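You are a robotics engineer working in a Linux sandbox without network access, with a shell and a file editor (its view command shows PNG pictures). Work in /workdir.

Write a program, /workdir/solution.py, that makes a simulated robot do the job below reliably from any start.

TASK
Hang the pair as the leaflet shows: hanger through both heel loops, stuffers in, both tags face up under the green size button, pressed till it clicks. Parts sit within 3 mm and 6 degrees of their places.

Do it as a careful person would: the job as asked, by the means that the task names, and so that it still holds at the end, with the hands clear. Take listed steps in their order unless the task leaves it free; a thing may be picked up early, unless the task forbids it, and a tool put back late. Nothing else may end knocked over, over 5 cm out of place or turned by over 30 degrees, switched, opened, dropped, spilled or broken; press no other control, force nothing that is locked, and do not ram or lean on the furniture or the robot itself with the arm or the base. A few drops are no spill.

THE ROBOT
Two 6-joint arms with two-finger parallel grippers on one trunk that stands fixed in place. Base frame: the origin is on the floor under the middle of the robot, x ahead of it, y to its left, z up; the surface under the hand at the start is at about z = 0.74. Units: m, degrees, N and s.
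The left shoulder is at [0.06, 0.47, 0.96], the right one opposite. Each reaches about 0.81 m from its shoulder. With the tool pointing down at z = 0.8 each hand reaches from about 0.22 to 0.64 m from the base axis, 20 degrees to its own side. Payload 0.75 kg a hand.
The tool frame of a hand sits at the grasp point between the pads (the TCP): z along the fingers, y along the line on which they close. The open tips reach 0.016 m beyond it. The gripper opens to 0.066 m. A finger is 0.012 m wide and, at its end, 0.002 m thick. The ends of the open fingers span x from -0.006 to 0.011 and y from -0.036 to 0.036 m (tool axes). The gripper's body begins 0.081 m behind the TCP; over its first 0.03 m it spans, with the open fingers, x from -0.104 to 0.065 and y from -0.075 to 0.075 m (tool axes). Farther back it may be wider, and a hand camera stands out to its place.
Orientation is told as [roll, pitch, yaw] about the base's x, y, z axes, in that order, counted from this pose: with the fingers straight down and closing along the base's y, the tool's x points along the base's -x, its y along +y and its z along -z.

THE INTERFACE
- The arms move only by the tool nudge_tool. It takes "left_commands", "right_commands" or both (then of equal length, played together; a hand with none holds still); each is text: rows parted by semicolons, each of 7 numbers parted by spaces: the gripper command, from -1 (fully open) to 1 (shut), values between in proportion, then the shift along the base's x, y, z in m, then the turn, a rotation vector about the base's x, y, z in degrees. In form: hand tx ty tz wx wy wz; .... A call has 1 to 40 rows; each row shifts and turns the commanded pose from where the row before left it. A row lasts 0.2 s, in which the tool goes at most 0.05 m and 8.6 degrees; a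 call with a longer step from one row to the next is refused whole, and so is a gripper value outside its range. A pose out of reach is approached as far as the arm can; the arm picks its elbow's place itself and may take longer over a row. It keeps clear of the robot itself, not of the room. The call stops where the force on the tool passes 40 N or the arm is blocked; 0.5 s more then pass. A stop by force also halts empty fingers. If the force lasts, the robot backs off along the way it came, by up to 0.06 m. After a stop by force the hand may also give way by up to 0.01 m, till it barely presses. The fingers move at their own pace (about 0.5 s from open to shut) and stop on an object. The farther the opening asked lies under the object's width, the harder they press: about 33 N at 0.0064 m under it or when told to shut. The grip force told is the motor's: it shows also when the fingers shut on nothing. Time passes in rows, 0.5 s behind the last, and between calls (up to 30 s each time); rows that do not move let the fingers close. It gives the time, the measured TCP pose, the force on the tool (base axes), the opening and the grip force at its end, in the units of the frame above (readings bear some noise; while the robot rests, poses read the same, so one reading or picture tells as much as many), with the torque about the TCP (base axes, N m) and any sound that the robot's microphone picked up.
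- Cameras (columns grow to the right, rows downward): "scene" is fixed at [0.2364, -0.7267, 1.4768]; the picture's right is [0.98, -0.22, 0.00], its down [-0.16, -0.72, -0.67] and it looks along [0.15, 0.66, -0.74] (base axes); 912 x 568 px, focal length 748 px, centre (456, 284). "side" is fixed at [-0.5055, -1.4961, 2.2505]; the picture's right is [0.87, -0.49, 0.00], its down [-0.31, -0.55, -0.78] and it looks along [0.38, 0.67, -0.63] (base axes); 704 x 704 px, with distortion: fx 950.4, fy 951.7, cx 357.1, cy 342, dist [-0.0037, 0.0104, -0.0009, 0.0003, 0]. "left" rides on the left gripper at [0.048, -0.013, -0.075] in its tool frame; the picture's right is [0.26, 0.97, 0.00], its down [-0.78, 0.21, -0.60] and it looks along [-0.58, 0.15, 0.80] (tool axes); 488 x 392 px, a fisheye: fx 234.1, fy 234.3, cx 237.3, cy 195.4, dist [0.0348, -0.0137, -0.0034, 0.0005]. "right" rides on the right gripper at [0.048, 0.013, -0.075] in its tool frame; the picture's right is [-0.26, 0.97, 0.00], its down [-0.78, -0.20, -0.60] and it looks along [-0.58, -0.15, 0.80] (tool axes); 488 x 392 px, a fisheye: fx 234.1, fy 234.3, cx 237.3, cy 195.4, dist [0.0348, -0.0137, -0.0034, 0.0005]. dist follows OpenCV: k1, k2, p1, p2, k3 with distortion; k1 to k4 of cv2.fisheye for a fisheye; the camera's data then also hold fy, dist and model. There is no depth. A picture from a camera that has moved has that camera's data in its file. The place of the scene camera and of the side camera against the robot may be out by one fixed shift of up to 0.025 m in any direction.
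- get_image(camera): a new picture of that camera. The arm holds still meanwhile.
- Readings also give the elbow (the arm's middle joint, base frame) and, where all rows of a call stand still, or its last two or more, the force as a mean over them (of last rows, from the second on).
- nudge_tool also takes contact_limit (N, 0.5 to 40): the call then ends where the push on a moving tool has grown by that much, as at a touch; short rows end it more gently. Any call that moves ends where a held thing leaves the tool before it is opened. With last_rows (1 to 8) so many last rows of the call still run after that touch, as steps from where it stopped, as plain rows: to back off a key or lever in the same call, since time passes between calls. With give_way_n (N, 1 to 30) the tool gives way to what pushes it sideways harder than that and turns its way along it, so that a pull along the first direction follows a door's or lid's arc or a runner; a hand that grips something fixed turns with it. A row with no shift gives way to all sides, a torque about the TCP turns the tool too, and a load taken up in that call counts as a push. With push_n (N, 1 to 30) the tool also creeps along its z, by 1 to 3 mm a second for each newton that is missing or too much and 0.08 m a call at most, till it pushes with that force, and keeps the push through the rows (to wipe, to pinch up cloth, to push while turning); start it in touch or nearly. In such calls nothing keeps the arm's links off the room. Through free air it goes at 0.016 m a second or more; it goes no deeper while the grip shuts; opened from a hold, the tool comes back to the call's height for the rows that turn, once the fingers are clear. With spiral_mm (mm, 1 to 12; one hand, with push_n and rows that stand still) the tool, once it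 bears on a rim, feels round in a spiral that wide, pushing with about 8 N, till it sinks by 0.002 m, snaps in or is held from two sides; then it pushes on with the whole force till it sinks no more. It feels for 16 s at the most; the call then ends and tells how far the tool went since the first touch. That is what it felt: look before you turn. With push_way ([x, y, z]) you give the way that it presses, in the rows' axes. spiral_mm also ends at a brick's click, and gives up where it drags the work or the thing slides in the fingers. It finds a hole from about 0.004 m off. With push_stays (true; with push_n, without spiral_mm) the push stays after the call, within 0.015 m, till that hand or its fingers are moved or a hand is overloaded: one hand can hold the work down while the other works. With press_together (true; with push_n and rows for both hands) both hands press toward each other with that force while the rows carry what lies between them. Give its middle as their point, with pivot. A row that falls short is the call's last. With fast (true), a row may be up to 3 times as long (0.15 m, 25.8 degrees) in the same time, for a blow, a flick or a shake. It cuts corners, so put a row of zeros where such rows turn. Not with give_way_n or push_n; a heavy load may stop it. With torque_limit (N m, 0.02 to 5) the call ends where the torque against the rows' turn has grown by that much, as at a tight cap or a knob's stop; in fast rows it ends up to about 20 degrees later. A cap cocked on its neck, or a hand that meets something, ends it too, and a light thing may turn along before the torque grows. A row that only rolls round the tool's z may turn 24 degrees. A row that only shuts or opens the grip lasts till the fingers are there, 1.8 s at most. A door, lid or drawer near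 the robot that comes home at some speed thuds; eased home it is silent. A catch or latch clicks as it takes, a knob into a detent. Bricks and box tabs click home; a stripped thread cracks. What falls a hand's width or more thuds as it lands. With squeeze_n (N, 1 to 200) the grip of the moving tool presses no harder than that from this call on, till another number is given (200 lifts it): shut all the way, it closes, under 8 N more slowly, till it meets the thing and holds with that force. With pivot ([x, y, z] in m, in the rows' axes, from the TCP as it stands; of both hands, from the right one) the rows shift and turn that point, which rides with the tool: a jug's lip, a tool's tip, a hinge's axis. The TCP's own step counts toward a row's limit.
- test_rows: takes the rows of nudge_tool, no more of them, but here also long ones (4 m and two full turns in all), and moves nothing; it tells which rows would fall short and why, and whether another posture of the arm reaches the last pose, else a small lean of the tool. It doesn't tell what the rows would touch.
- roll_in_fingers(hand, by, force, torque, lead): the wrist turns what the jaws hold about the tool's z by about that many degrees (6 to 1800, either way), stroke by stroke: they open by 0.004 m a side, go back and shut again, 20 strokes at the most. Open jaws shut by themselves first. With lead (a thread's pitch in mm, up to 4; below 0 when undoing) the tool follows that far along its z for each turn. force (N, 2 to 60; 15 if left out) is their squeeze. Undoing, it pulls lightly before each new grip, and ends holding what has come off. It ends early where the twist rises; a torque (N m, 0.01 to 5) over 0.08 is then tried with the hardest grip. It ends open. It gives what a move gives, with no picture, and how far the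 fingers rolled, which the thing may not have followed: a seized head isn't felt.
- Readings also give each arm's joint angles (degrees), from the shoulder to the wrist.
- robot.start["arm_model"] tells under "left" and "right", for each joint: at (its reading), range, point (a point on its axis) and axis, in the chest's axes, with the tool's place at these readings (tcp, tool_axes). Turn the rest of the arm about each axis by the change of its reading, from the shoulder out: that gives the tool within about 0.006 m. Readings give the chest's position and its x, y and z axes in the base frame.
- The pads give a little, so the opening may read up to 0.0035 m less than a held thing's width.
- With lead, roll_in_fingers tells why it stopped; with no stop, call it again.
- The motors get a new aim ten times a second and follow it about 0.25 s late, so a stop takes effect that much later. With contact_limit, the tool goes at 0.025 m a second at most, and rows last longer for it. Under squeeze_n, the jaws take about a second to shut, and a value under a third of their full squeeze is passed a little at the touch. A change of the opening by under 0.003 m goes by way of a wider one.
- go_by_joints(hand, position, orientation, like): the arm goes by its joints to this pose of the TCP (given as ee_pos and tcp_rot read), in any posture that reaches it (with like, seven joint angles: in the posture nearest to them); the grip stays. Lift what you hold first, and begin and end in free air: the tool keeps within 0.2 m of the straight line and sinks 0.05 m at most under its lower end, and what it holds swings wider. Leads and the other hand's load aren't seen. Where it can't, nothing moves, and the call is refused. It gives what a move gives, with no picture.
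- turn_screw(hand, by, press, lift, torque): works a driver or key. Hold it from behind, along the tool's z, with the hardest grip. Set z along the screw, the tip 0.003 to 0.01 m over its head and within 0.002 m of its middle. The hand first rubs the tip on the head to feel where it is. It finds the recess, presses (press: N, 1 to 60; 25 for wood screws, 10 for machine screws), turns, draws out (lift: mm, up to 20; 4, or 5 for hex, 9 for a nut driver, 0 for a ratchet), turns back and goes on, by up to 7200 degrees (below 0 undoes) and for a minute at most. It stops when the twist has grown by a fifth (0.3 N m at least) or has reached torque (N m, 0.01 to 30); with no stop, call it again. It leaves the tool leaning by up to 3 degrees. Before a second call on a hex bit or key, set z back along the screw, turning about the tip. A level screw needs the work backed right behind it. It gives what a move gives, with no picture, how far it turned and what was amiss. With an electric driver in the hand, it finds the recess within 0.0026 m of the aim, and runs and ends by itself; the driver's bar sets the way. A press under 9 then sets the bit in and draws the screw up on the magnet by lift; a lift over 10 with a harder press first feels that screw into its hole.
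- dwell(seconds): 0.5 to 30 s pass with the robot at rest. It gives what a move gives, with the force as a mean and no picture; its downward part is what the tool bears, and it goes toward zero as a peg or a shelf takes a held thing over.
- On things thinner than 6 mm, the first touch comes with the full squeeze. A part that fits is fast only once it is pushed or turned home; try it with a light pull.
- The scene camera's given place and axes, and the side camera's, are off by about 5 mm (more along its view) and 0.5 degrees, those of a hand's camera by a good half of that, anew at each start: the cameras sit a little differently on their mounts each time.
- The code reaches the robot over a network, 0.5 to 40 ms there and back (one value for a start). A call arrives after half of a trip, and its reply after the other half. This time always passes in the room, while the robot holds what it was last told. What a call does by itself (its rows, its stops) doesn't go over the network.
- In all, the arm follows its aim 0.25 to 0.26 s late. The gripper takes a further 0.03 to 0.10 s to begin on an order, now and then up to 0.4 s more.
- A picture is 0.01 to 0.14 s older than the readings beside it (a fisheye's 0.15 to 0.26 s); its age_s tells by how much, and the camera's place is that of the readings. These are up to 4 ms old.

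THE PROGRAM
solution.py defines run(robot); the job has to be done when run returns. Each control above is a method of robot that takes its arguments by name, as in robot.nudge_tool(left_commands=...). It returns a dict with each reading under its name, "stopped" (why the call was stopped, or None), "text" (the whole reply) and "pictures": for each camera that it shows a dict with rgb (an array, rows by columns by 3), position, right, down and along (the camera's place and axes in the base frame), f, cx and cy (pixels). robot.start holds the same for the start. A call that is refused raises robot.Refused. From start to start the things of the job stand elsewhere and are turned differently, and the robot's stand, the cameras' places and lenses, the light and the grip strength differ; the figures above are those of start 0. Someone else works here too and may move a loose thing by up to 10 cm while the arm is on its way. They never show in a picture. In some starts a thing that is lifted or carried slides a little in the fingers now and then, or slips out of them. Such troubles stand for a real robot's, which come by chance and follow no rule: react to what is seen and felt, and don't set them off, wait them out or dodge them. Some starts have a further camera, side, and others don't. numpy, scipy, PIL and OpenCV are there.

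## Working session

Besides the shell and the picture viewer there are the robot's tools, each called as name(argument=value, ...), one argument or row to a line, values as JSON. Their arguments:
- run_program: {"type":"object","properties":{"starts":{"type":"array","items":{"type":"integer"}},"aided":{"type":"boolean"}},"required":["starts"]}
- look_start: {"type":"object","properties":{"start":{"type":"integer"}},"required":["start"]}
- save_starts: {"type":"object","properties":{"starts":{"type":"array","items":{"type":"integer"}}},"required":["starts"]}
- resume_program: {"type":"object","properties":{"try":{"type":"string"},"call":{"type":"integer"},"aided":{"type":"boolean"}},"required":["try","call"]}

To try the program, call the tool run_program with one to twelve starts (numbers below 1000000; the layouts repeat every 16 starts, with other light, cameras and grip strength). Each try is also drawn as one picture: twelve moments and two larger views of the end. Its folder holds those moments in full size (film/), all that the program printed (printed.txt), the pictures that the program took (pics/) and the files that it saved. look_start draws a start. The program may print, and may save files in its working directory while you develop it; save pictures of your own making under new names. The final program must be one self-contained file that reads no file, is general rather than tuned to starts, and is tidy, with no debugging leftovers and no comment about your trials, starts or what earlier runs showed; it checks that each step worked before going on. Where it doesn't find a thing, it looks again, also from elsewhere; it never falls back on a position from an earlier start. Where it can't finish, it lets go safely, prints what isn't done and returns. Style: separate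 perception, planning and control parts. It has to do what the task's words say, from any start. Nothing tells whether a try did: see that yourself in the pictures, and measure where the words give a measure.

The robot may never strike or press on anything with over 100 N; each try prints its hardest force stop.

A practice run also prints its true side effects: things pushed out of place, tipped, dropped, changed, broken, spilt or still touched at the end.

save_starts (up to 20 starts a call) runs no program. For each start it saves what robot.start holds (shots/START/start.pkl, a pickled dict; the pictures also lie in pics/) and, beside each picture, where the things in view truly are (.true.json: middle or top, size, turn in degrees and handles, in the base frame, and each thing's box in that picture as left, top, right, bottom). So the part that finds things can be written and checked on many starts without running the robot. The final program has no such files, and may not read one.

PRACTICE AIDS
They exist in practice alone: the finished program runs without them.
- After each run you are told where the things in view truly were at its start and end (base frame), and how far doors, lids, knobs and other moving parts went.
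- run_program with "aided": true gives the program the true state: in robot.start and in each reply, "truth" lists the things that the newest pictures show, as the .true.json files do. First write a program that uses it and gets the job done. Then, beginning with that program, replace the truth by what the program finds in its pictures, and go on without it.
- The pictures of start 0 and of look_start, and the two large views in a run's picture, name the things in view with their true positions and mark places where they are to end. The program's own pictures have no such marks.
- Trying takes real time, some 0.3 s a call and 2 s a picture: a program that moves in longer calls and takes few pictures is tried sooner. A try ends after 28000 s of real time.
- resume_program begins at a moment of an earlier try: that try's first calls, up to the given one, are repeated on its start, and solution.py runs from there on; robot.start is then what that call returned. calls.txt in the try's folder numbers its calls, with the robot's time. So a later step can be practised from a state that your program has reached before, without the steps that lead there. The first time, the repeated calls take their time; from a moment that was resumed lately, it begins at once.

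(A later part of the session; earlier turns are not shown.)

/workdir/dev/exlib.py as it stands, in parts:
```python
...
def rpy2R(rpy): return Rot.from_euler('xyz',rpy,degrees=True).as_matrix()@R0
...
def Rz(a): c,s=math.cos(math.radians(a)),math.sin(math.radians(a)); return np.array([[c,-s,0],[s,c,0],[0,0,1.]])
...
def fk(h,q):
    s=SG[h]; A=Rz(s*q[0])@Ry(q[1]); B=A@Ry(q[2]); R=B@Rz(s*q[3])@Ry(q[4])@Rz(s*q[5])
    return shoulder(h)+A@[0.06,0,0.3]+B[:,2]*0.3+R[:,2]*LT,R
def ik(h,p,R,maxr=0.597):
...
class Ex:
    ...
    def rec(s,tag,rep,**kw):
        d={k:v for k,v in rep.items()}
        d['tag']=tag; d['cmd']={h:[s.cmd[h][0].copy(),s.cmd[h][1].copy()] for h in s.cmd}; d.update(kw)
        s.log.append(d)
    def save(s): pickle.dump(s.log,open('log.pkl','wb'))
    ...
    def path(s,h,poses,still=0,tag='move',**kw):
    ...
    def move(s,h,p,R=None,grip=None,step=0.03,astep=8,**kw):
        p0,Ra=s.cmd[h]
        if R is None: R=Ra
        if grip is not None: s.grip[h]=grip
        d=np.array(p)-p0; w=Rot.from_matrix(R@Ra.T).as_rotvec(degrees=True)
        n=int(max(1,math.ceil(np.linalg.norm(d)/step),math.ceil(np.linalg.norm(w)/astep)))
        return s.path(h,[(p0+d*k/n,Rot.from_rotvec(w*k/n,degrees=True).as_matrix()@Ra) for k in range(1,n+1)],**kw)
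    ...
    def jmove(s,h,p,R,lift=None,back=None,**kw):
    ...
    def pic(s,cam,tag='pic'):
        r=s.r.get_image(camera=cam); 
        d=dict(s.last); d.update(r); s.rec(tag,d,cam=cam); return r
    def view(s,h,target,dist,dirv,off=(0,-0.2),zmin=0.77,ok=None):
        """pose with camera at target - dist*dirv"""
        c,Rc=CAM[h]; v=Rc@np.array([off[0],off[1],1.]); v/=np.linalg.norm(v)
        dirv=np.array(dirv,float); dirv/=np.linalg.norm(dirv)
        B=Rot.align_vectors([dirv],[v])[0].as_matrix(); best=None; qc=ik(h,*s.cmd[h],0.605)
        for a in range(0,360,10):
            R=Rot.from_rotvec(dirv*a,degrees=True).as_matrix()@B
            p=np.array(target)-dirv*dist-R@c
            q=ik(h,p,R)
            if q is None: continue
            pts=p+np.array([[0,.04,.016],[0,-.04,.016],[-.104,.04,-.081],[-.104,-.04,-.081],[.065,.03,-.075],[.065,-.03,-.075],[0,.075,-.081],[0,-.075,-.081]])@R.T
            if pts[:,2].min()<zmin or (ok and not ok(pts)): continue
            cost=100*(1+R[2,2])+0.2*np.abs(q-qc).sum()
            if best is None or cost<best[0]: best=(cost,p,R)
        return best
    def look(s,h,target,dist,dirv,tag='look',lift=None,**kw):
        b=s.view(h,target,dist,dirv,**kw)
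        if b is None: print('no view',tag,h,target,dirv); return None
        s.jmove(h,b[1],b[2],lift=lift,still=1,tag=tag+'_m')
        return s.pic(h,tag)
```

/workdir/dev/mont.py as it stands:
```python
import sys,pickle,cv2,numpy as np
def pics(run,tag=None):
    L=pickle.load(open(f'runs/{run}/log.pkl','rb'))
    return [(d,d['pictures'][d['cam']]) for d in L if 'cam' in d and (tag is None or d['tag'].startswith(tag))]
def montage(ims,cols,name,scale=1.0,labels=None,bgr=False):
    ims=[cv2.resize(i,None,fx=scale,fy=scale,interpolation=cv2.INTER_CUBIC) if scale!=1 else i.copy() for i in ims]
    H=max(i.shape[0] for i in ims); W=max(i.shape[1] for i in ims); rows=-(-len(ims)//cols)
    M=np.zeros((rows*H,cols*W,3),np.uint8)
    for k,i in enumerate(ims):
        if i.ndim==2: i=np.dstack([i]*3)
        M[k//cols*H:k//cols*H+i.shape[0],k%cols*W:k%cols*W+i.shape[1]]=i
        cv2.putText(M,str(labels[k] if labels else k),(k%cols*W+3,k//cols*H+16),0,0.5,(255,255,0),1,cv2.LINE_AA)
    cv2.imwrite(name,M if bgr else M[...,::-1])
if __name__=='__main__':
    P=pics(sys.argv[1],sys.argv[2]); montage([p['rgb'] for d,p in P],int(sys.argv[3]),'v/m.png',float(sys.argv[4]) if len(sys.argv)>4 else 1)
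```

View /workdir/v/m.png

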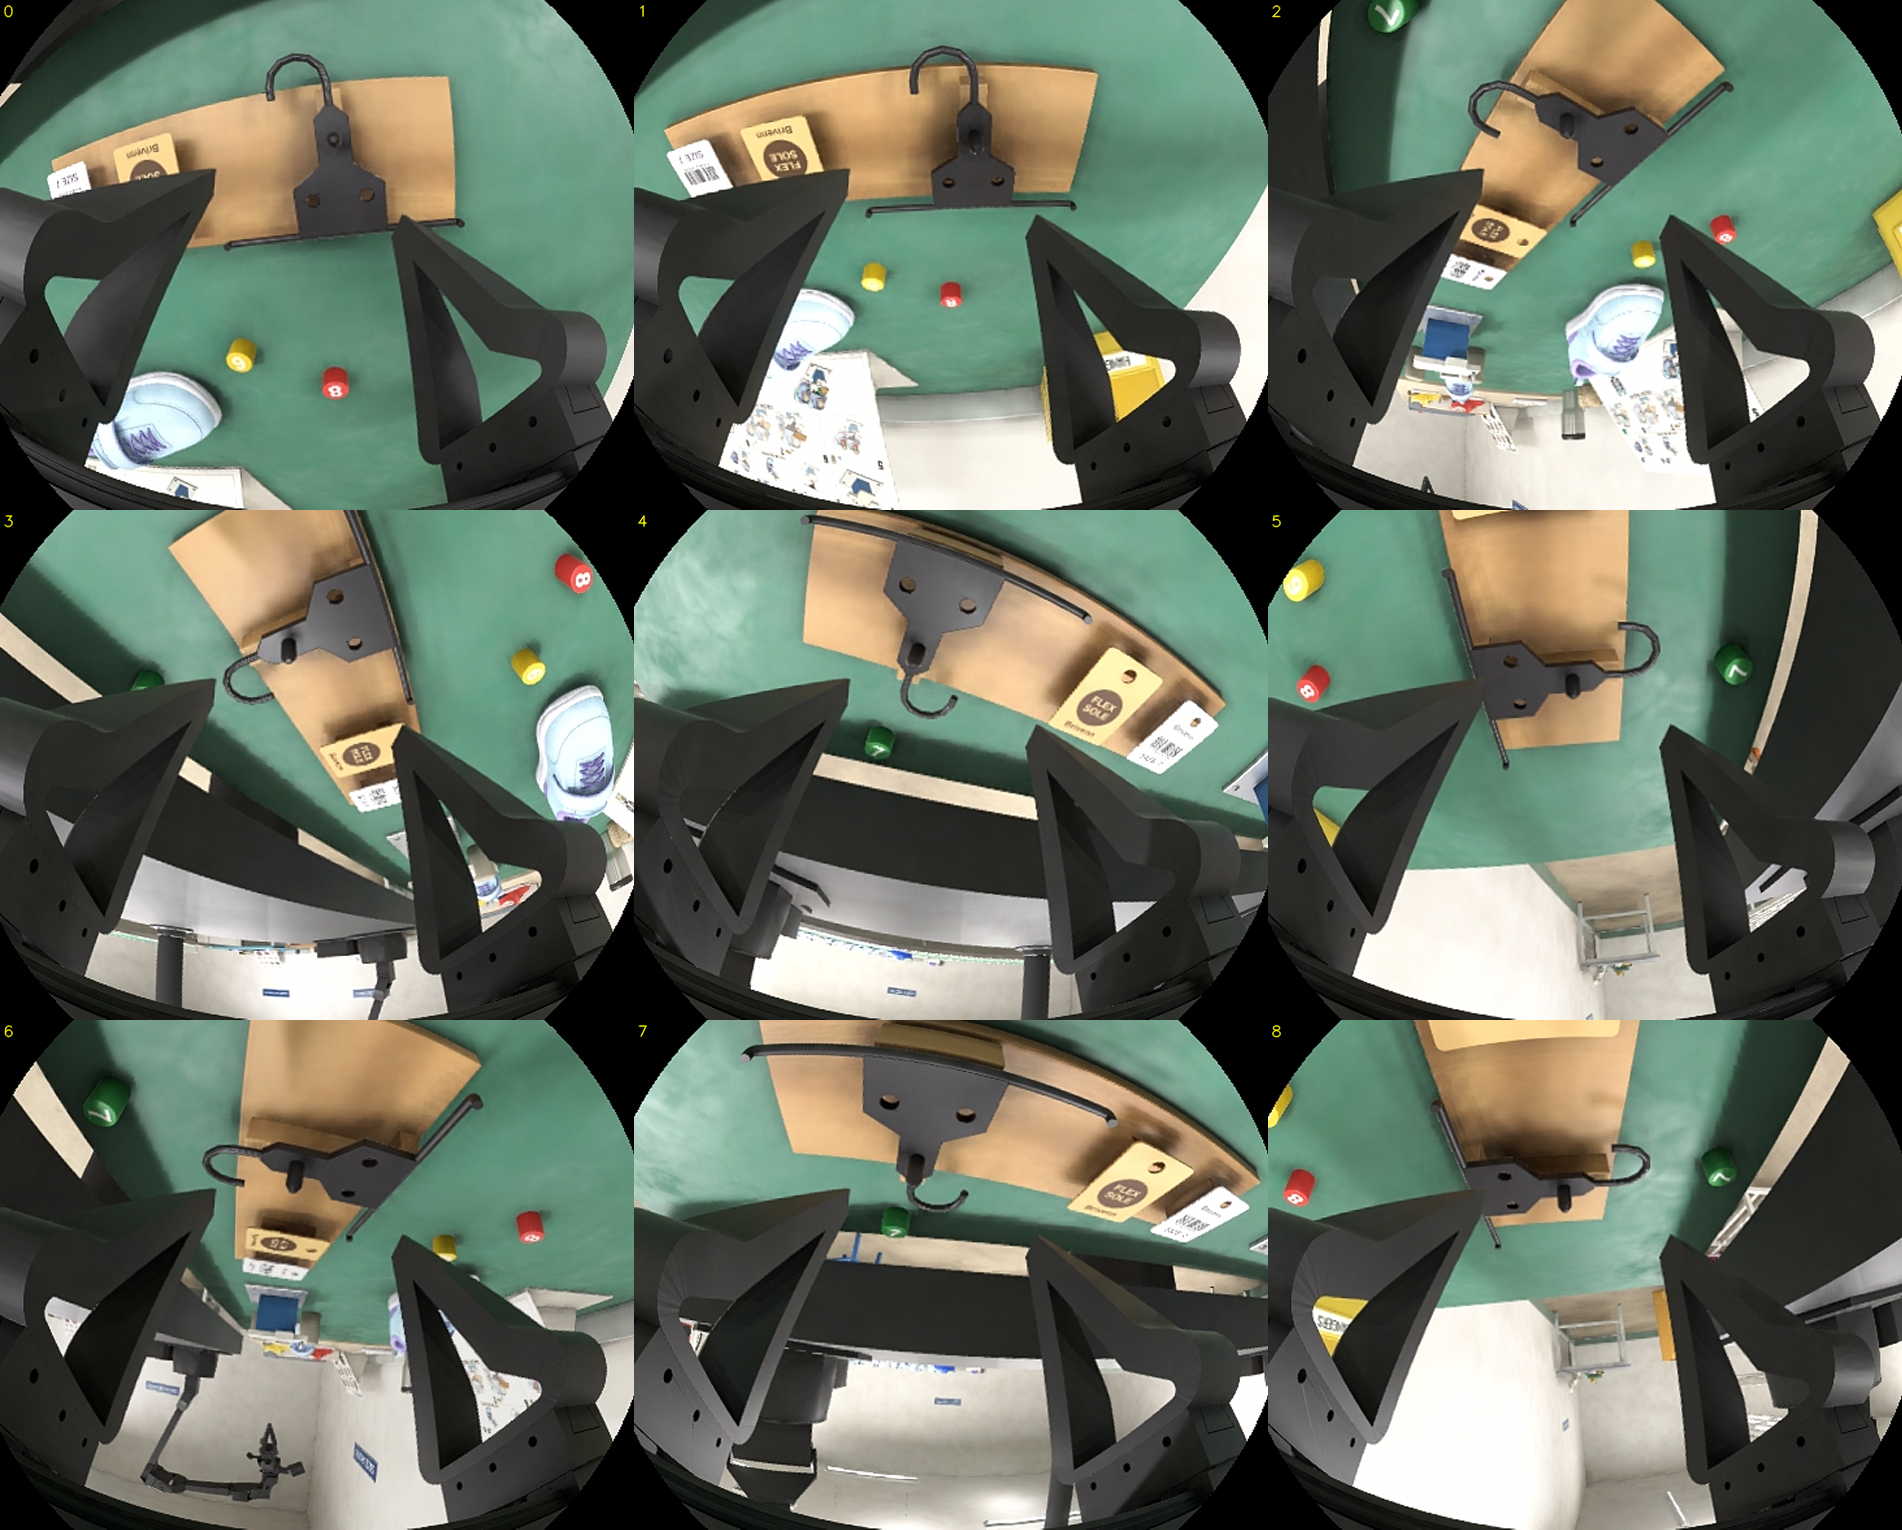

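```bash
cd /workdir; python3 dev/mont.py 005_start0 jig 4 1.0; python3 - <<'EOF'
import sys; sys.path.insert(0,'dev')
from mont import *
P=pics('005_start0','tags')+pics('005_start0','button')
montage([p['rgb'][:260,60:440] for d,p in P],3,'v/m2.png',1.5)
EOF
head -22 runs/005_start0/printed.txt | cut -c1-150
```

```text
move right t=3.6 to [ 0.3  -0.5   1.05] err mm [2.3 0.1 2.9] deg [1.1 0.8 0.2] F [11.6, -1.0, 6.7] gap 0.0659 
hanger_m left t=6.4 to [0.3213 0.3103 0.8136] err mm [ 0.1 -1.   9.7] deg [-1.  -0.1  0.2] F [2.1, -1.3, 6.3] gap 0.0661 
hanger_m left t=8.9 to [0.2966 0.3123 0.8201] err mm [-0.1  0.2  9.9] deg [-0.9 -0.   0. ] F [1.2, -0.5, 6.6] gap 0.0661 
hanger_m left t=12.1 to [0.2949 0.32   0.82  ] err mm [-0.6 -1.5  9.6] deg [-0.9  0.8 -0.6] F [1.0, -1.5, 7.1] gap 0.0661 
hanger_m left t=15.2 to [0.2995 0.3197 0.82  ] err mm [ 0.5 -0.1  9.6] deg [ 0.4  1.5 -0.5] F [2.0, -0.1, 6.2] gap 0.0661 
hanger_m left t=18.1 to [0.3023 0.309  0.8194] err mm [1.6 0.1 9.4] deg [1.2 1.  0.2] F [2.8, 0.1, 5.4] gap 0.0661 
hanger_m left t=26.3 to [0.3008 0.3113 0.8198] err mm [-0.3  0.   9.5] deg [ 0.3 -1.1 -0.2] F [2.5, -0.8, 6.7] gap 0.0661 
hanger_m left t=33.1 to [0.302  0.3294 0.8093] err mm [0.4 0.5 9.4] deg [-0.5  1.  -0.7] F [2.0, 0.3, 6.8] gap 0.0661 
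hanger_m left t=37.2 to [0.3103 0.312  0.8094] err mm [0.4 0.  8.9] deg [ 1.   0.8 -0.3] F [3.4, -0.7, 4.7] gap 0.0661 
hanger_m left t=46.7 to [0.2989 0.2864 0.8211] err mm [ 0.9 -0.6  8.3] deg [ 0.5 -0.8 -0.6] F [3.0, -1.7, 5.5] gap 0.0661 
tags_m left t=49.9 to [0.2787 0.2063 0.8266] err mm [-0.1 -0.3  8.7] deg [ 1.2 -0.6  0.4] F [0.1, -2.5, 6.4] gap 0.0661 
tags_m left t=54.2 to [0.2894 0.1889 0.813 ] err mm [0.5 0.5 8.7] deg [-0.8 -0.4 -0.1] F [2.2, -1.5, 5.8] gap 0.0661 
tags_m left t=58.3 to [0.2941 0.1888 0.8128] err mm [ 0.4 -0.3  7.4] deg [-0.5  1.2 -0.6] F [1.8, -0.9, 4.8] gap 0.0661 
tags_m left t=62.5 to [0.299  0.1809 0.8123] err mm [1.8 0.9 8. ] deg [ 1.6  0.5 -0.5] F [1.5, -0.8, 5.6] gap 0.0661 
tags_m left t=64.6 to [0.3327 0.1798 0.8161] err mm [-2.1  1.3  6.4] deg [ 1.5  1.1 -0.7] F [-7.9, 6.1, 4.2] gap 0.0661 
tags_m left t=68.8 to [0.2922 0.2266 0.8163] err mm [-0.3 -1.4 10.2] deg [-0.4  1.1 -1.3] F [1.1, -1.6, 6.8] gap 0.0661 
button_m left t=73.1 to [0.1959 0.333  0.8089] err mm [ 1.4 -2.7 22.1] deg [1.  0.5 0.1] F [2.3, -0.6, 6.6] gap 0.0661 
button_m left t=76.5 to [0.3957 0.2257 0.7936] err mm [ 0.4 -1.3 19.1] deg [1.4 0.3 0.5] F [1.2, -2.2, 4.8] gap 0.0661 
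button_m left t=83.6 to [0.411  0.2226 0.7993] err mm [ 1.1 -1.8 19.1] deg [-0.7 -0.4 -0.4] F [1.4, -1.1, 6.4] gap 0.0661 
move left t=86.0 to [0.3  0.1  0.95] err mm [ 1.5  2.3 -1. ] deg [1.4 0.5 0.2] F [0.5, -1.1, -7.4] gap 0.0661 
jig_m left t=88.3 to [ 0.3171 -0.0468  0.8636] err mm [ 3.4  0.4 16.5] deg [ 0.4 -0.9  0.5] F [2.5, -3.6, 4.7] gap 0.0661 
jig_m left t=92.6 to [ 0.3125 -0.052   0.8659] err mm [2.7 1.3 6.8] deg [0.7 1.6 0.2] F [8.0, -11.0, 1.1] gap 0.0661 
```

View /workdir/v/m.png

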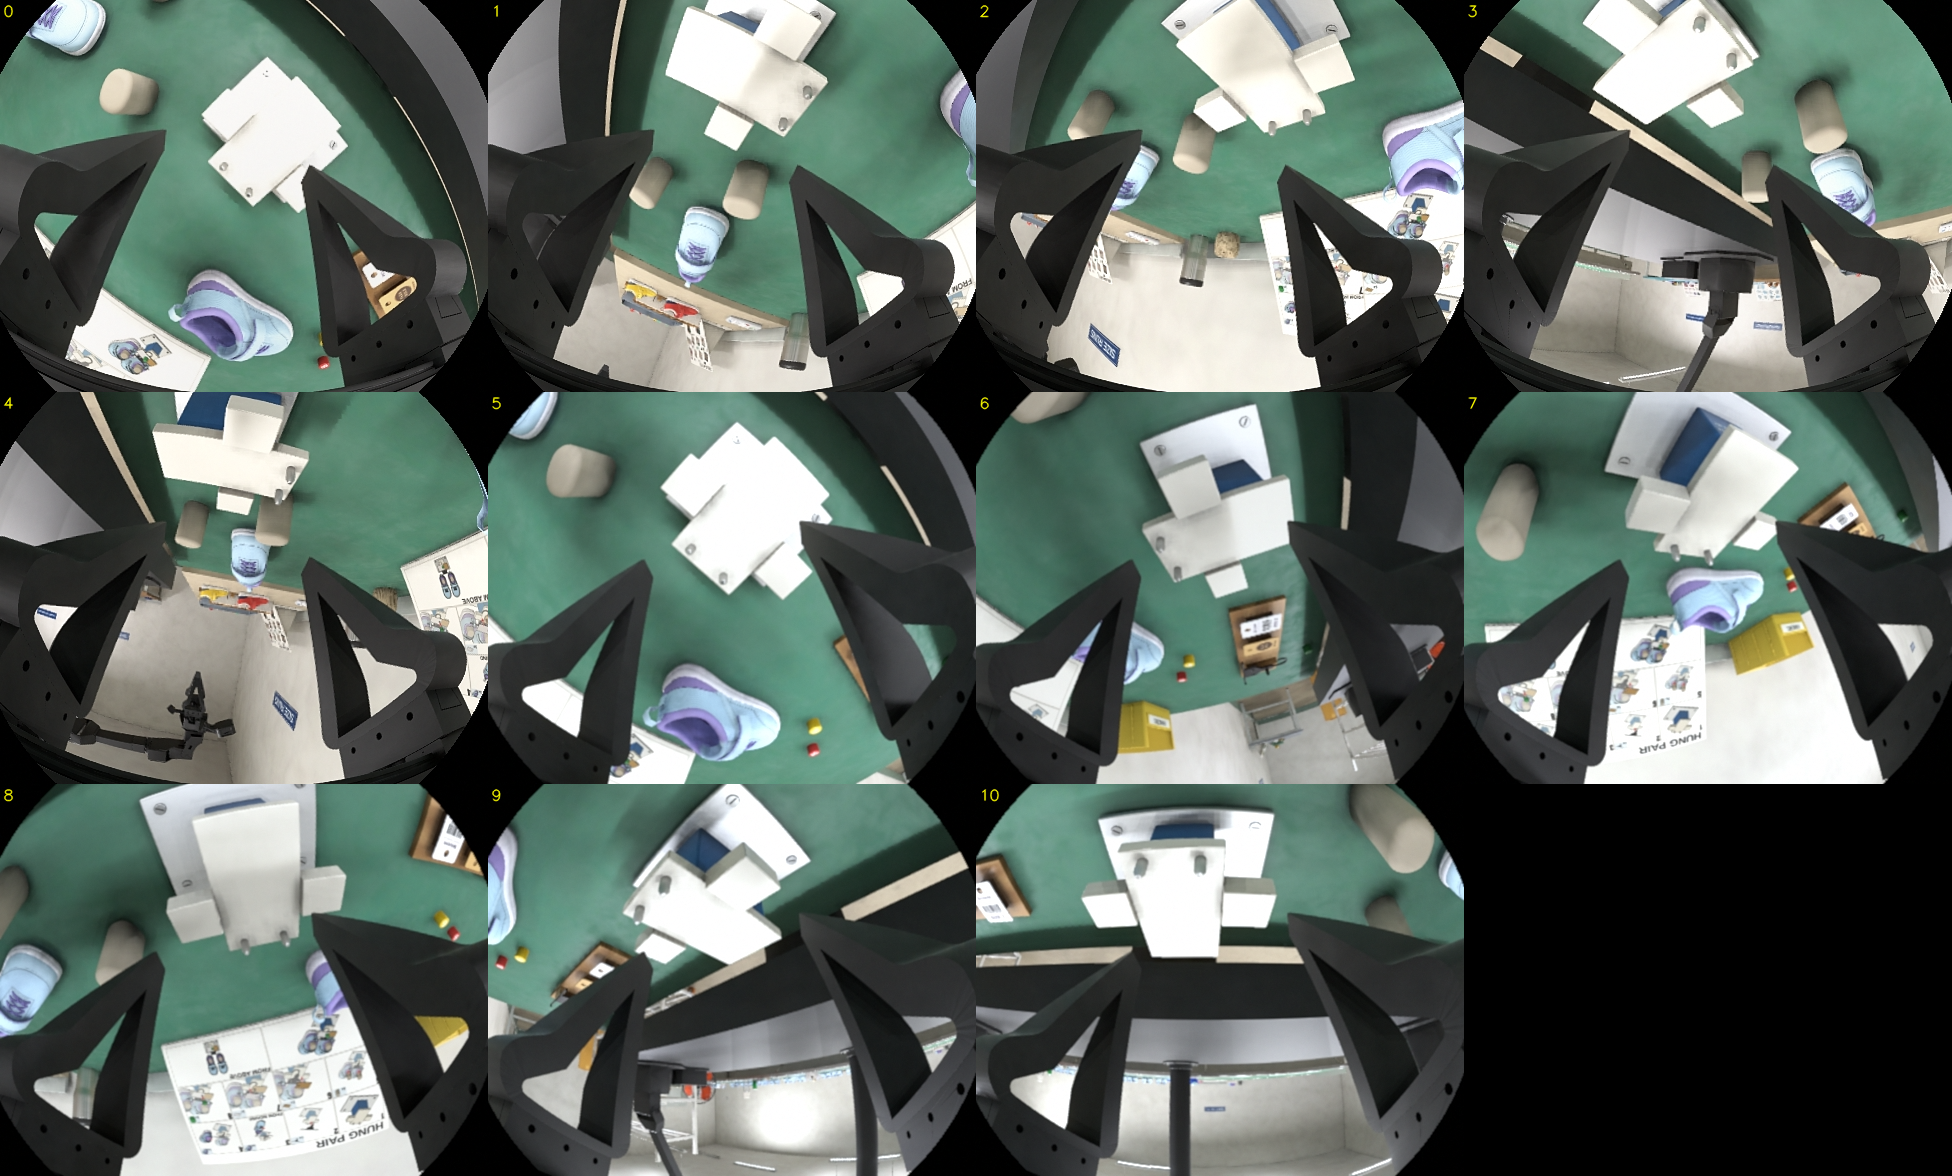

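View /workdir/v/m2.png

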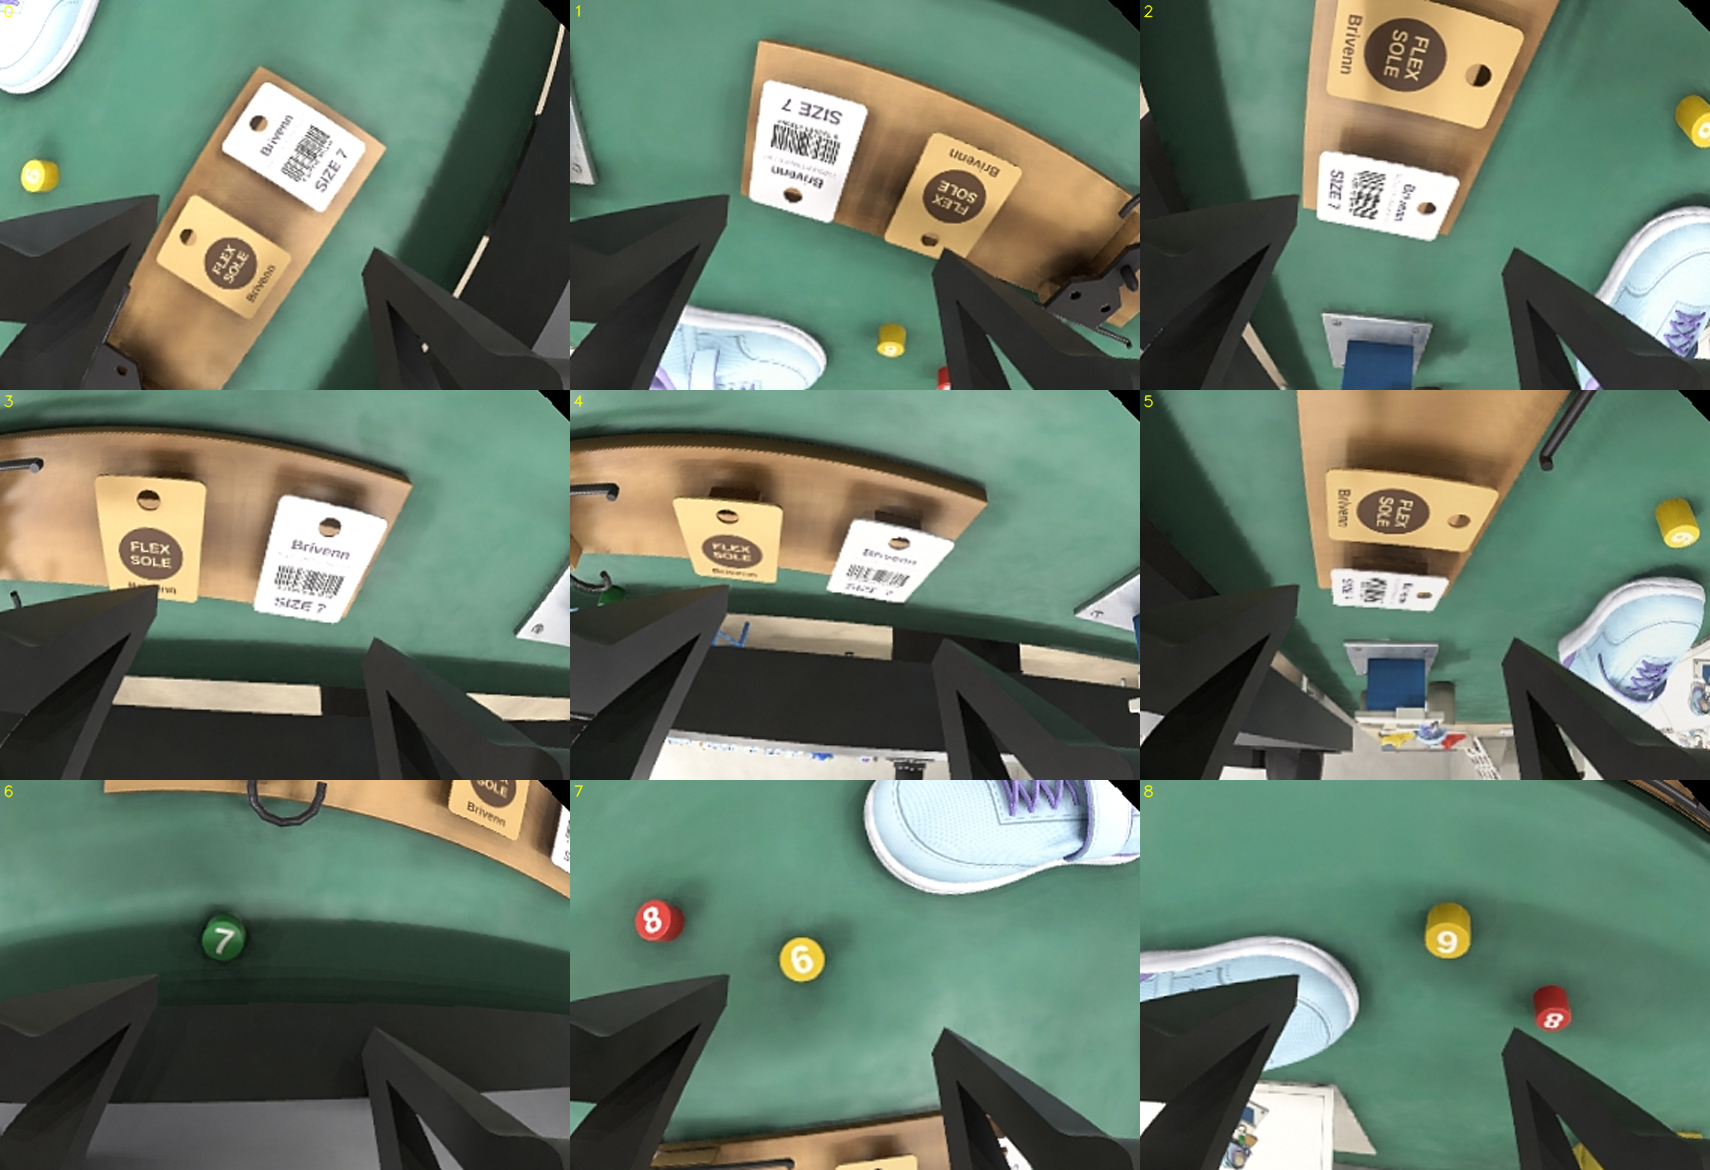

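```bash
cd /workdir; cat > dev/e4.py <<'EOF'
def sph(az,el):
    az,el=math.radians(az),math.radians(el); return np.array([math.cos(el)*math.cos(az),math.cos(el)*math.sin(az),-math.sin(el)])
def run(robot):
    e=Ex(robot); x=robot.start['left_ee_pos'][0]
    def tour(h,t,views,tag,zmin,lift,off=(0,-0.25)):
        for az,el,d in views:
            for dd in (0,0.02,0.04):
                if e.view(h,t,d+dd,sph(az,el),off=off,zmin=zmin) is not None:
                    e.look(h,t,d+dd,sph(az,el),tag=tag,off=off,zmin=zmin,lift=lift); break
    try:
        if abs(x-0.3221)<0.002:  # start 1: controller
            e.jmove('left',np.array([0.3,0.5,1.05]),rpy2R([0,0,0]))
            h='right'; p=np.array([0.37,-0.07,0.88]); R=rpy2R([0,0,30])
            e.jmove(h,p,R,still=1); e.pic(h,'c')
            for ax in (2,0,1):
                k=0
                for sg,n in ((1,10),(-1,16),(1,6)):
                    for i in range(n):
                        p=p+np.eye(3)[ax]*0.0015*sg; e.move(h,p,R,tag='s%d'%ax); k+=1
                        if k%4==0: e.pic(h,'c')
            for ax in (2,0,1):
                for sg,n in ((1,4),(-1,8),(1,4)):
                    for i in range(n):
                        R=Rot.from_rotvec(np.eye(3)[ax]*sg*0.75,degrees=True).as_matrix()@R; e.move(h,p,R,tag='r%d'%ax)
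                    e.pic(h,'c')
            q=ik(h,p,R); A=np.array([1,1,1,2,1.5,2.])
            for rep,(hold,amps) in enumerate(((1,(1,-.8,.6,-.4,.2,0)),(2,(1,-.7,.4,-.2,0)),(1,(-1.5,1.2,-.9,.6,-.3,0)),(1,(1,0)),(1,(-1,0)))):
                e.path(h,[fk(h,q+A*a) for a in amps for _ in range(hold)],tag='dither'); e.pic(h,'c')
            e.last=robot.dwell(seconds=5); e.rec('dwell',e.last,hand=h)
        elif abs(x-0.3455)<0.002: # start 4: shoe and stuffer
            e.jmove('left',np.array([0.3,0.5,1.05]),rpy2R([0,0,0]))
            tour('right',[0.34,-0.564,0.78],[(0,90,.19),(0,55,.19),(45,40,.19),(90,50,.19),(90,25,.2),(-45,40,.19),(-90,50,.19),(-90,25,.2),(-135,40,.19),(165,50,.19),(165,25,.19),(-15,25,.18),(135,40,.19)],'shoeA',0.84,0.9)
            tour('right',[0.36,-0.485,0.81],[(0,90,.12),(165,45,.12),(165,20,.13),(-15,45,.12),(-15,20,.13),(-105,40,.12),(75,50,.12)],'heelA',0.845,0.9)
            tour('right',[0.42,-0.301,0.775],[(0,90,.14),(19,30,.15),(109,30,.15),(60,50,.14)],'stuffer',0.825,0.9)
            tour('right',[0.498,-0.072,0.78],[(60,90,.19),(60,55,.19),(0,45,.19),(110,45,.19),(60,25,.2),(-29,30,.19)],'shoeB',0.84,0.9)
        else: # start 6: leaflet
            e.jmove('left',np.array([0.3,0.5,1.05]),rpy2R([0,0,0]))
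            Z=Rz(-13); c=np.array([0.67,-0.139,0.873]); n=Z@np.array([-0.81,0,0.59])
            ok=lambda P:((P-c)@n).min()>0.022
            e.grip['right']=1
            for u,v in ((-0.1,-0.105),(-0.1,-0.095),(0.1,-0.105),(-0.15,-0.01),(-0.05,-0.01),(0.05,-0.01),(-0.15,0.07),(0.15,-0.01)):
                t=c+Z@np.array([v*0.59,u,v*0.81])
                for off in ((0.0,-0.65),(0.55,-0.6),(-0.55,-0.6))[:3 if v<-0.05 else 1]:
                    done=False
                    for dist in (0.09,0.1,0.11,0.12,0.13,0.15):
                        for dv in (-n,-n+np.array([0,0,-0.35])):
                            if not done and e.view('right',t,dist,dv,off=off,zmin=0.775,ok=ok) is not None:
                                e.look('right',t,dist,dv,tag='leaf',off=off,zmin=0.775,ok=ok); done=True; print(dist)
    finally:
        e.save()
EOF
python3 - <<'EOF'
s=open('/workdir/dev/exlib.py').read()
s=s.replace("pts=p+np.array([[0,.04,.016],[0,-.04,.016],","w=.04 if s.grip[h]<0 else .008\n            pts=p+np.array([[0,w,.016],[0,-w,.016],")
open('/workdir/dev/exlib.py','w').write(s)
EOF
cat dev/exlib.py dev/e4.py > solution.py
```

```text
(no output)
```

run_program(
  starts=[1,4,6],
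)

```text
start 1: the program crashed; ended at 116 s after 185 calls; force stops 0; side effects: none; picture: runs/006_start1/film.png
truly, at the start (base frame, m): studded hanger middle [0.352, 0.294, 0.771], turned -81.0 degrees; kraft tag middle [0.377, 0.196, 0.763], turned -81.0 degrees; barcode tag middle [0.388, 0.132, 0.763], turned -81.0 degrees; light blue trainer middle [0.434, -0.474, 0.782], turned -94.0 degrees; pulp stuffer middle [0.261, -0.169, 0.772], turned 27.0 degrees; light blue trainer middle [0.401, -0.258, 0.782], turned -164.0 degrees; pulp stuffer middle [0.601, -0.306, 0.772], turned 46.0 degrees; green size button middle [0.263, 0.268, 0.748], turned 163.0 degrees; shoe strap middle [0.403, -0.268, 0.802], turned to -0.0 degrees (shut 0.0, open 110.0); tag rest middle [0.372, 0.231, 0.751], turned -81.0 degrees; yellow size button middle [0.47, 0.22, 0.748], turned -90.0 degrees; shoe strap middle [0.443, -0.474, 0.802], turned to -0.0 degrees (shut 0.0, open 110.0); red size button middle [0.51, 0.28, 0.748], turned -90.0 degrees; leaflet middle [0.721, 0.06, 0.873], turned -74.0 degrees
truly, at the end (base frame, m): studded hanger middle [0.352, 0.294, 0.771], turned -81.0 degrees; kraft tag middle [0.377, 0.196, 0.763], turned -81.0 degrees; barcode tag middle [0.388, 0.132, 0.763], turned -81.0 degrees; light blue trainer middle [0.434, -0.474, 0.782], turned -94.0 degrees; pulp stuffer middle [0.261, -0.169, 0.772], turned 27.0 degrees; light blue trainer middle [0.401, -0.258, 0.782], turned -164.0 degrees; pulp stuffer middle [0.601, -0.306, 0.772], turned 46.0 degrees; green size button middle [0.263, 0.268, 0.748], turned 163.0 degrees; shoe strap middle [0.403, -0.268, 0.802], turned to -0.0 degrees (shut 0.0, open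 110.0); tag rest middle [0.372, 0.231, 0.751], turned -81.0 degrees; yellow size button middle [0.47, 0.22, 0.748], turned -90.0 degrees; leaflet middle [0.721, 0.06, 0.873], turned -74.0 degrees; red size button middle [0.51, 0.28, 0.748], turned -90.0 degrees; shoe strap middle [0.443, -0.474, 0.802], turned to -0.0 degrees (shut 0.0, open 110.0)
truly, parts that move: shoe strap turns from 0 (shut) to 110 (open) degrees: -0 at the start, -0 to -0 on the way, -0 at the end; shoe strap turns from 0 (shut) to 110 (open) degrees: -0 at the start, -0 to -0 on the way, -0 at the end
 -0.1] F [0.0, -0.1, 3.1] gap 0.0658 
r1 right t=104.0 to [ 0.37 -0.07  0.88] err mm [-0.5 -1.3 -1.1] deg [ 0.1  0.6 -0.1] F [7.3, 8.7, 3.5] gap 0.0658 
r1 right t=104.8 to [ 0.37 -0.07  0.88] err mm [-1.1 -2.3 -7.1] deg [-0.1  0.8 -0.1] F [10.6, 12.0, 1.6] gap 0.0658 
r1 right t=105.5 to [ 0.37 -0.07  0.88] err mm [-1.6 -2.1 -8.5] deg [-0.4  1.1 -0. ] F [11.1, 13.3, 1.1] gap 0.0658 
r1 right t=106.2 to [ 0.37 -0.07  0.88] err mm [ -1.3  -2.9 -11.5] deg [-0.6  1.2  0.1] F [12.6, 15.5, -0.3] gap 0.0658 
r1 right t=107.0 to [ 0.37 -0.07  0.88] err mm [ -1.8  -2.9 -13.2] deg [-0.9  1.3  0.1] F [13.5, 16.2, -1.5] gap 0.0658 
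r1 right t=107.7 to [ 0.37 -0.07  0.88] err mm [ -1.4  -3.1 -15.1] deg [-1.1  1.5  0.1] F [14.1, 17.7, -1.7] gap 0.0658 
r1 right t=108.4 to [ 0.37 -0.07  0.88] err mm [ -1.4  -3.  -16. ] deg [-1.2  1.6  0.2] F [15.1, 18.6, -2.4] gap 0.0658 
r1 right t=109.2 to [ 0.37 -0.07  0.88] err mm [ -2.   -2.5 -16. ] deg [-1.   1.1  0.1] F [11.9, 16.5, -2.7] gap 0.0658 
r1 right t=109.9 to [ 0.37 -0.07  0.88] err mm [ -4.   -3.8 -15.9] deg [-1.3  1.   0.1] F [-1.5, 0.3, -6.9] gap 0.0658 
r1 right t=110.6 to [ 0.37 -0.07  0.88] err mm [ -4.2  -4.2 -15.6] deg [-1.1  0.8  0.1] F [-1.2, -0.4, -7.3] gap 0.0658 
r1 right t=111.3 to [ 0.37 -0.07  0.88] err mm [ -4.2  -3.8 -11.4] deg [-1.   0.6  0. ] F [-6.9, -7.4, -6.1] gap 0.0658 
dither right t=113.1 to [ 0.37 -0.07  0.88] err mm [ -4.1  -4.1 -10.4] deg [-0.9  0.8  0. ] F [-6.7, -7.0, -5.0] gap 0.0658 
dither right t=115.7 to [ 0.37 -0.07  0.88] err mm [ -2.4  -4.5 -10.1] deg [-0.8  0.8  0.1] F [-6.0, -9.4, -5.0] gap 0.0658 
Traceback (most recent call last):
  File "solution.py", line 155, in run
    e.path(h,[fk(h,q+A*a) for a in amps for _ in range(hold)],tag='dither'); e.pic(h,'c')
    ~~~~~~^^^^^^^^^^^^^^^^^^^^^^^^^^^^^^^^^^^^^^^^^^^^^^^^^^^^^^^^^^^^^^^^^
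  File "solution.py", line 73, in path
    s.last=s.r.nudge_tool(**{h+'_commands':'; '.join(rows[i:i+40])},**kw)
           ~~~~~~~~~~~~~~^^^^^^^^^^^^^^^^^^^^^^^^^^^^^^^^^^^^^^^^^^^^^^^^
Refused: row 2 steps farther than a row can; nothing moved

start 4: the program ran to its end; ended at 106 s after 52 calls; force stops 0; side effects: none; picture: runs/006_start4/film.png
truly, at the start (base frame, m): studded hanger middle [0.282, 0.225, 0.771], turned -76.0 degrees; kraft tag middle [0.314, 0.13, 0.763], turned -76.0 degrees; barcode tag middle [0.33, 0.067, 0.763], turned -76.0 degrees; light blue trainer middle [0.34, -0.564, 0.782], turned 165.0 degrees; pulp stuffer middle [0.262, -0.032, 0.772], turned -166.0 degrees; light blue trainer middle [0.498, -0.072, 0.782], turned -119.0 degrees; pulp stuffer middle [0.42, -0.301, 0.772], turned 109.0 degrees; green size button middle [0.253, -0.252, 0.748], turned 40.0 degrees; tag rest middle [0.306, 0.164, 0.751], turned -76.0 degrees; yellow size button middle [0.47, 0.12, 0.748], turned -90.0 degrees; shoe strap middle [0.506, -0.077, 0.802], turned to -0.0 degrees (shut 0.0, open 110.0); red size button middle [0.51, 0.18, 0.748], turned -90.0 degrees
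truly, at the end (base frame, m): studded hanger middle [0.282, 0.225, 0.771], turned -76.0 degrees; kraft tag middle [0.314, 0.13, 0.763], turned -76.0 degrees; barcode tag middle [0.33, 0.067, 0.763], turned -76.0 degrees; light blue trainer middle [0.34, -0.564, 0.782], turned 165.0 degrees; pulp stuffer middle [0.262, -0.032, 0.772], turned -166.0 degrees; light blue trainer middle [0.498, -0.072, 0.782], turned -119.0 degrees; pulp stuffer middle [0.42, -0.301, 0.772], turned 109.0 degrees; green size button middle [0.253, -0.252, 0.748], turned 40.0 degrees; shoe strap middle [0.506, -0.077, 0.802], turned to -0.0 degrees (shut 0.0, open 110.0); yellow size button middle [0.47, 0.12, 0.748], turned -90.0 degrees; tag rest middle [0.306, 0.164, 0.751], turned -76.0 degrees; red size button middle [0.51, 0.18, 0.748], turned -90.0 degrees; leaflet middle [0.783, -0.125, 0.873], turned -83.0 degrees
truly, parts that move: shoe strap turns from 0 (shut) to 110 (open) degrees: -0 at the start, -0 to -0 on the way, -0 at the end; shoe strap turns from 0 (shut) to 110 (open) degrees: -0 at the start, -0 to -0 on the way, -0 at the end; shoe strap turns from 0 (shut) to 110 (open) degrees: -0 at the start, -0 to -0 on the way, -0 at the end
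A_m right t=25.5 to [ 0.29   -0.5189  0.858 ] err mm [-0.  -1.7  6.9] deg [-0.2 -1.   0.1] F [0.3, 1.5, 6.4] gap 0.0657 
shoeA_m right t=28.0 to [ 0.3382 -0.5116  0.8686] err mm [-1.1 -1.3  6.4] deg [-0.5 -0.6  0.2] F [0.3, 0.1, 6.7] gap 0.0657 
shoeA_m right t=30.2 to [ 0.3378 -0.4337  0.8593] err mm [-0.3  1.3  5.9] deg [-0.5 -0.2  0.3] F [2.8, 0.2, 6.1] gap 0.0657 
shoeA_m right t=33.1 to [ 0.3856 -0.5147  0.8581] err mm [-0.6  1.4  6.9] deg [-0.9  0.1  0.4] F [3.0, 1.2, 5.5] gap 0.0657 
shoeA_m right t=35.9 to [ 0.39   -0.5805  0.8685] err mm [-0.3  1.5  6.6] deg [-0.9  0.8  1. ] F [2.8, 0.0, 5.8] gap 0.0657 
shoeA_m right t=45.8 to [ 0.3912 -0.6082  0.8577] err mm [1.3 0.9 5.8] deg [-0.   1.3  0.2] F [2.4, -2.2, 6.0] gap 0.0657 
heelA_m right t=49.3 to [ 0.3438 -0.4803  0.8816] err mm [-0.4 -0.5  5.7] deg [-0.9  0.9 -0.7] F [-0.1, -0.1, 6.7] gap 0.0657 
heelA_m right t=51.8 to [ 0.3998 -0.4892  0.8717] err mm [-3.7  0.8  5.9] deg [-0.7  1.7  0.6] F [-5.1, 0.1, 4.2] gap 0.0657 
heelA_m right t=57.8 to [ 0.321  -0.4794  0.8721] err mm [-1.9 -0.3  9.3] deg [ 0.5 -0.6  0.5] F [-0.2, -0.5, 7.9] gap 0.0657 
heelA_m right t=61.4 to [ 0.3728 -0.4428  0.8689] err mm [-1.1 -0.7  5.4] deg [-0.4 -0.6  0.8] F [2.2, 0.6, 6.7] gap 0.0657 
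heelA_m right t=66.9 to [ 0.36   -0.5215  0.8739] err mm [-1.1  0.8  6.5] deg [ 0.8  0.6 -0. ] F [2.9, -1.5, 6.4] gap 0.0657 
stuffer_m right t=71.1 to [ 0.4083 -0.2888  0.8466] err mm [-1.  -0.1  2.7] deg [-0.5  1.6 -0.4] F [1.4, 2.4, 6.6] gap 0.0657 
stuffer_m right t=74.6 to [ 0.4486 -0.3754  0.8402] err mm [-1.3 -0.4  4.7] deg [0.3 1.3 1. ] F [4.3, -0.6, 5.1] gap 0.0657 
stuffer_m right t=78.0 to [ 0.4018 -0.3445  0.8554] err mm [ 0.2 -2.4  5.1] deg [1.1 0.4 0.5] F [3.1, 0.1, 7.3] gap 0.0657 
shoeB_m right t=83.7 to [ 0.4825 -0.0788  0.8816] err mm [-0.  -1.8  3.2] deg [-1.6  0.8 -0.8] F [-3.1, -3.5, 4.3] gap 0.0657 
shoeB_m right t=88.3 to [ 0.4695 -0.1081  0.8722] err mm [-2.5 -2.6 -2.5] deg [-0.3  2.   0.9] F [6.4, 6.6, 2.8] gap 0.0657 
shoeB_m right t=91.8 to [ 0.4381 -0.0726  0.8638] err mm [ 0.9 -2.8  3.6] deg [0.7 0.1 0.3] F [2.3, 2.3, 5.2] gap 0.0657 
shoeB_m right t=96.8 to [ 0.5174 -0.1287  0.8638] err mm [-1.8 -1.4  3. ] deg [-0.5  1.5  0.5] F [3.4, 2.3, 5.7] gap 0.0657 
shoeB_m right t=100.3 to [ 0.4362 -0.187   0.859 ] err mm [ 1.7 -1.4  3.7] deg [0.7 0.5 1. ] F [2.0, -0.1, 5.7] gap 0.0657 
shoeB_m right t=106.5 to [ 0.4117 -0.0277  0.8552] err mm [-0.3 -3.   2. ] deg [-0.1 -0.1  0.3] F [1.9, 3.0, 4.4] gap 0.0657

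start 6: the program ran to its end; ended at 51 s after 27 calls; force stops 0; side effects: none; picture: runs/006_start6/film.png
truly, at the start (base frame, m): studded hanger middle [0.3, 0.268, 0.771], turned -101.0 degrees; kraft tag middle [0.289, 0.168, 0.763], turned -101.0 degrees; barcode tag middle [0.276, 0.104, 0.763], turned -101.0 degrees; light blue trainer middle [0.296, -0.459, 0.782], turned -135.0 degrees; pulp stuffer middle [0.318, 0.003, 0.772], turned -83.0 degrees; light blue trainer middle [0.347, -0.254, 0.782], turned -74.0 degrees; pulp stuffer middle [0.485, -0.256, 0.772], turned 37.0 degrees; green size button middle [0.387, 0.233, 0.748], turned 85.0 degrees; shoe strap middle [0.356, -0.252, 0.802], turned to -0.0 degrees (shut 0.0, open 110.0); tag rest middle [0.296, 0.202, 0.751], turned -101.0 degrees; yellow size button middle [0.42, 0.17, 0.748], turned -90.0 degrees; red size button middle [0.46, 0.23, 0.748], turned -90.0 degrees; leaflet middle [0.67, -0.139, 0.873], turned -103.0 degrees; shoe strap middle [0.303, -0.465, 0.802], turned to -0.0 degrees (shut 0.0, open 110.0)
truly, at the end (base frame, m): studded hanger middle [0.3, 0.268, 0.771], turned -101.0 degrees; kraft tag middle [0.289, 0.168, 0.763], turned -101.0 degrees; barcode tag middle [0.276, 0.104, 0.763], turned -101.0 degrees; light blue trainer middle [0.296, -0.459, 0.782], turned -135.0 degrees; pulp stuffer middle [0.318, 0.003, 0.772], turned -83.0 degrees; light blue trainer middle [0.347, -0.254, 0.782], turned -74.0 degrees; pulp stuffer middle [0.485, -0.256, 0.772], turned 37.0 degrees; green size button middle [0.387, 0.233, 0.748], turned 85.0 degrees; leaflet middle [0.686, -0.166, 0.873], turned -103.0 degrees; shoe strap middle [0.356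, -0.252, 0.802], turned to -0.0 degrees (shut 0.0, open 110.0); ball of twine middle [0.77, -0.51, 0.775], turned -90.0 degrees; shoe strap middle [0.303, -0.465, 0.802], turned to -0.0 degrees (shut 0.0, open 110.0); lid middle [0.78, -0.65, 0.9], turned -50.0 degrees; travel mug middle [0.78, -0.65, 0.816], turned -50.0 degrees; tag rest middle [0.296, 0.202, 0.751], turned -101.0 degrees; red size button middle [0.46, 0.23, 0.748], turned -90.0 degrees
truly, parts that move: shoe strap turns from 0 (shut) to 110 (open) degrees: -0 at the start, -0 to -0 on the way, -0 at the end; shoe strap turns from 0 (shut) to 110 (open) degrees: -0 at the start, -0 to -0 on the way, -0 at the end; shoe strap turns from 0 (shut) to 110 (open) degrees: -0 at the start, -0 to -0 on the way, -0 at the end
move left t=3.9 to [0.3  0.5  1.05] err mm [1.5 0.  3.4] deg [-1.  1.  0.] F [11.9, 1.5, 6.5] gap 0.0661 
leaf_m right t=7.2 to [ 0.5805 -0.1926  0.8411] err mm [-2.4  0.4  4.4] deg [0.6 0.7 0.6] F [-2.0, 0.2, 4.5] gap 0.0002 
0.12
leaf_m right t=11.0 to [ 0.5381 -0.2636  0.805 ] err mm [ -7.3  -2.7 -16.8] deg [-1.7  1.2  0.5] F [9.9, 5.6, -6.9] gap 0.0002 
0.11
leaf_m right t=15.6 to [ 0.564  -0.164   0.8071] err mm [-2.9 -5.  -0.4] deg [0.4 1.6 0. ] F [-20.7, -13.6, 2.1] gap 0.0002 
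0.11
leaf_m right t=18.8 to [ 0.5505 -0.1888  0.7958] err mm [ -5.9  -6.3 -17.9] deg [-2.1  3.1 -0.8] F [14.0, 12.7, -10.2] gap 0.0002 
0.11
leaf_m right t=25.4 to [ 0.5438 -0.2649  0.8131] err mm [ -9.9  -4.8 -19.2] deg [-1.8  1.6  0.6] F [-1.7, -0.5, -8.7] gap 0.0002 
0.11
leaf_m right t=30.0 to [ 0.5698 -0.1654  0.8152] err mm [-2.8 -3.8 -0.6] deg [ 0.5  1.5 -0.1] F [-22.2, -14.7, 1.6] gap 0.0002 
0.11
leaf_m right t=34.2 to [ 0.6071 -0.0579  0.835 ] err mm [-2.1 -2.6 -3.3] deg [-0.7  0.1  0.3] F [-12.5, -15.9, 4.5] gap 0.0002 
0.12
leaf_m right t=36.9 to [ 0.5632 -0.0478  0.7975] err mm [-4.  -0.8 -3.1] deg [-1.7  0.   0.1] F [-21.5, -19.8, 2.5] gap 0.0002 
0.12
leaf_m right t=40.7 to [ 0.6274 -0.0012  0.8547] err mm [ -4.6  -6.2 -33.6] deg [-1.6  2.   0.3] F [16.3, 16.7, -9.6] gap 0.0002 
0.12
leaf_m right t=45.7 to [ 0.5881 -0.2488  0.8647] err mm [ -4.7  -0.6 -17.3] deg [-1.1  3.2 -0.5] F [16.5, 10.7, -7.9] gap 0.0002 
0.11
leaf_m right t=47.1 to [ 0.6029 -0.1643  0.8607] err mm [-2.1 -2.8 -0.3] deg [-1.1  1.6 -0.8] F [-16.9, -16.0, 1.9] gap 0.0002 
0.11
leaf_m right t=49.1 to [ 0.6212 -0.097   0.863 ] err mm [-1.  -2.5 -1.3] deg [-1.4  0.9 -1.1] F [-23.5, -23.9, 2.6] gap 0.0002 
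0.11
leaf_m right t=51.3 to [ 0.6217 -0.295   0.9259] err mm [ -1.8   1.2 -19.8] deg [-2.1  2.8 -0.9] F [19.7, 10.8, -3.3] gap 0.0002 
0.11
```

```bash
cd /workdir; ls -la --time-style=full-iso runs/*/log.pkl
```

```text
-rw-r--r-- 1 agent agent 13338836 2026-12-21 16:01:24.476192360 +0000 runs/003_start0/log.pkl
-rw-r--r-- 1 agent agent 11584354 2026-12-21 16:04:52.268204712 +0000 runs/004_start0/log.pkl
-rw-r--r-- 1 agent agent 20938849 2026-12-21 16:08:19.516217031 +0000 runs/005_start0/log.pkl
-rw-r--r-- 1 agent agent 25215304 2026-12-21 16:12:38.228232410 +0000 runs/006_start1/log.pkl
-rw-r--r-- 1 agent agent 18625667 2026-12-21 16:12:09.592230708 +0000 runs/006_start4/log.pkl
-rw-r--r-- 1 agent agent 11699685 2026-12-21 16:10:58.784226498 +0000 runs/006_start6/log.pkl
```

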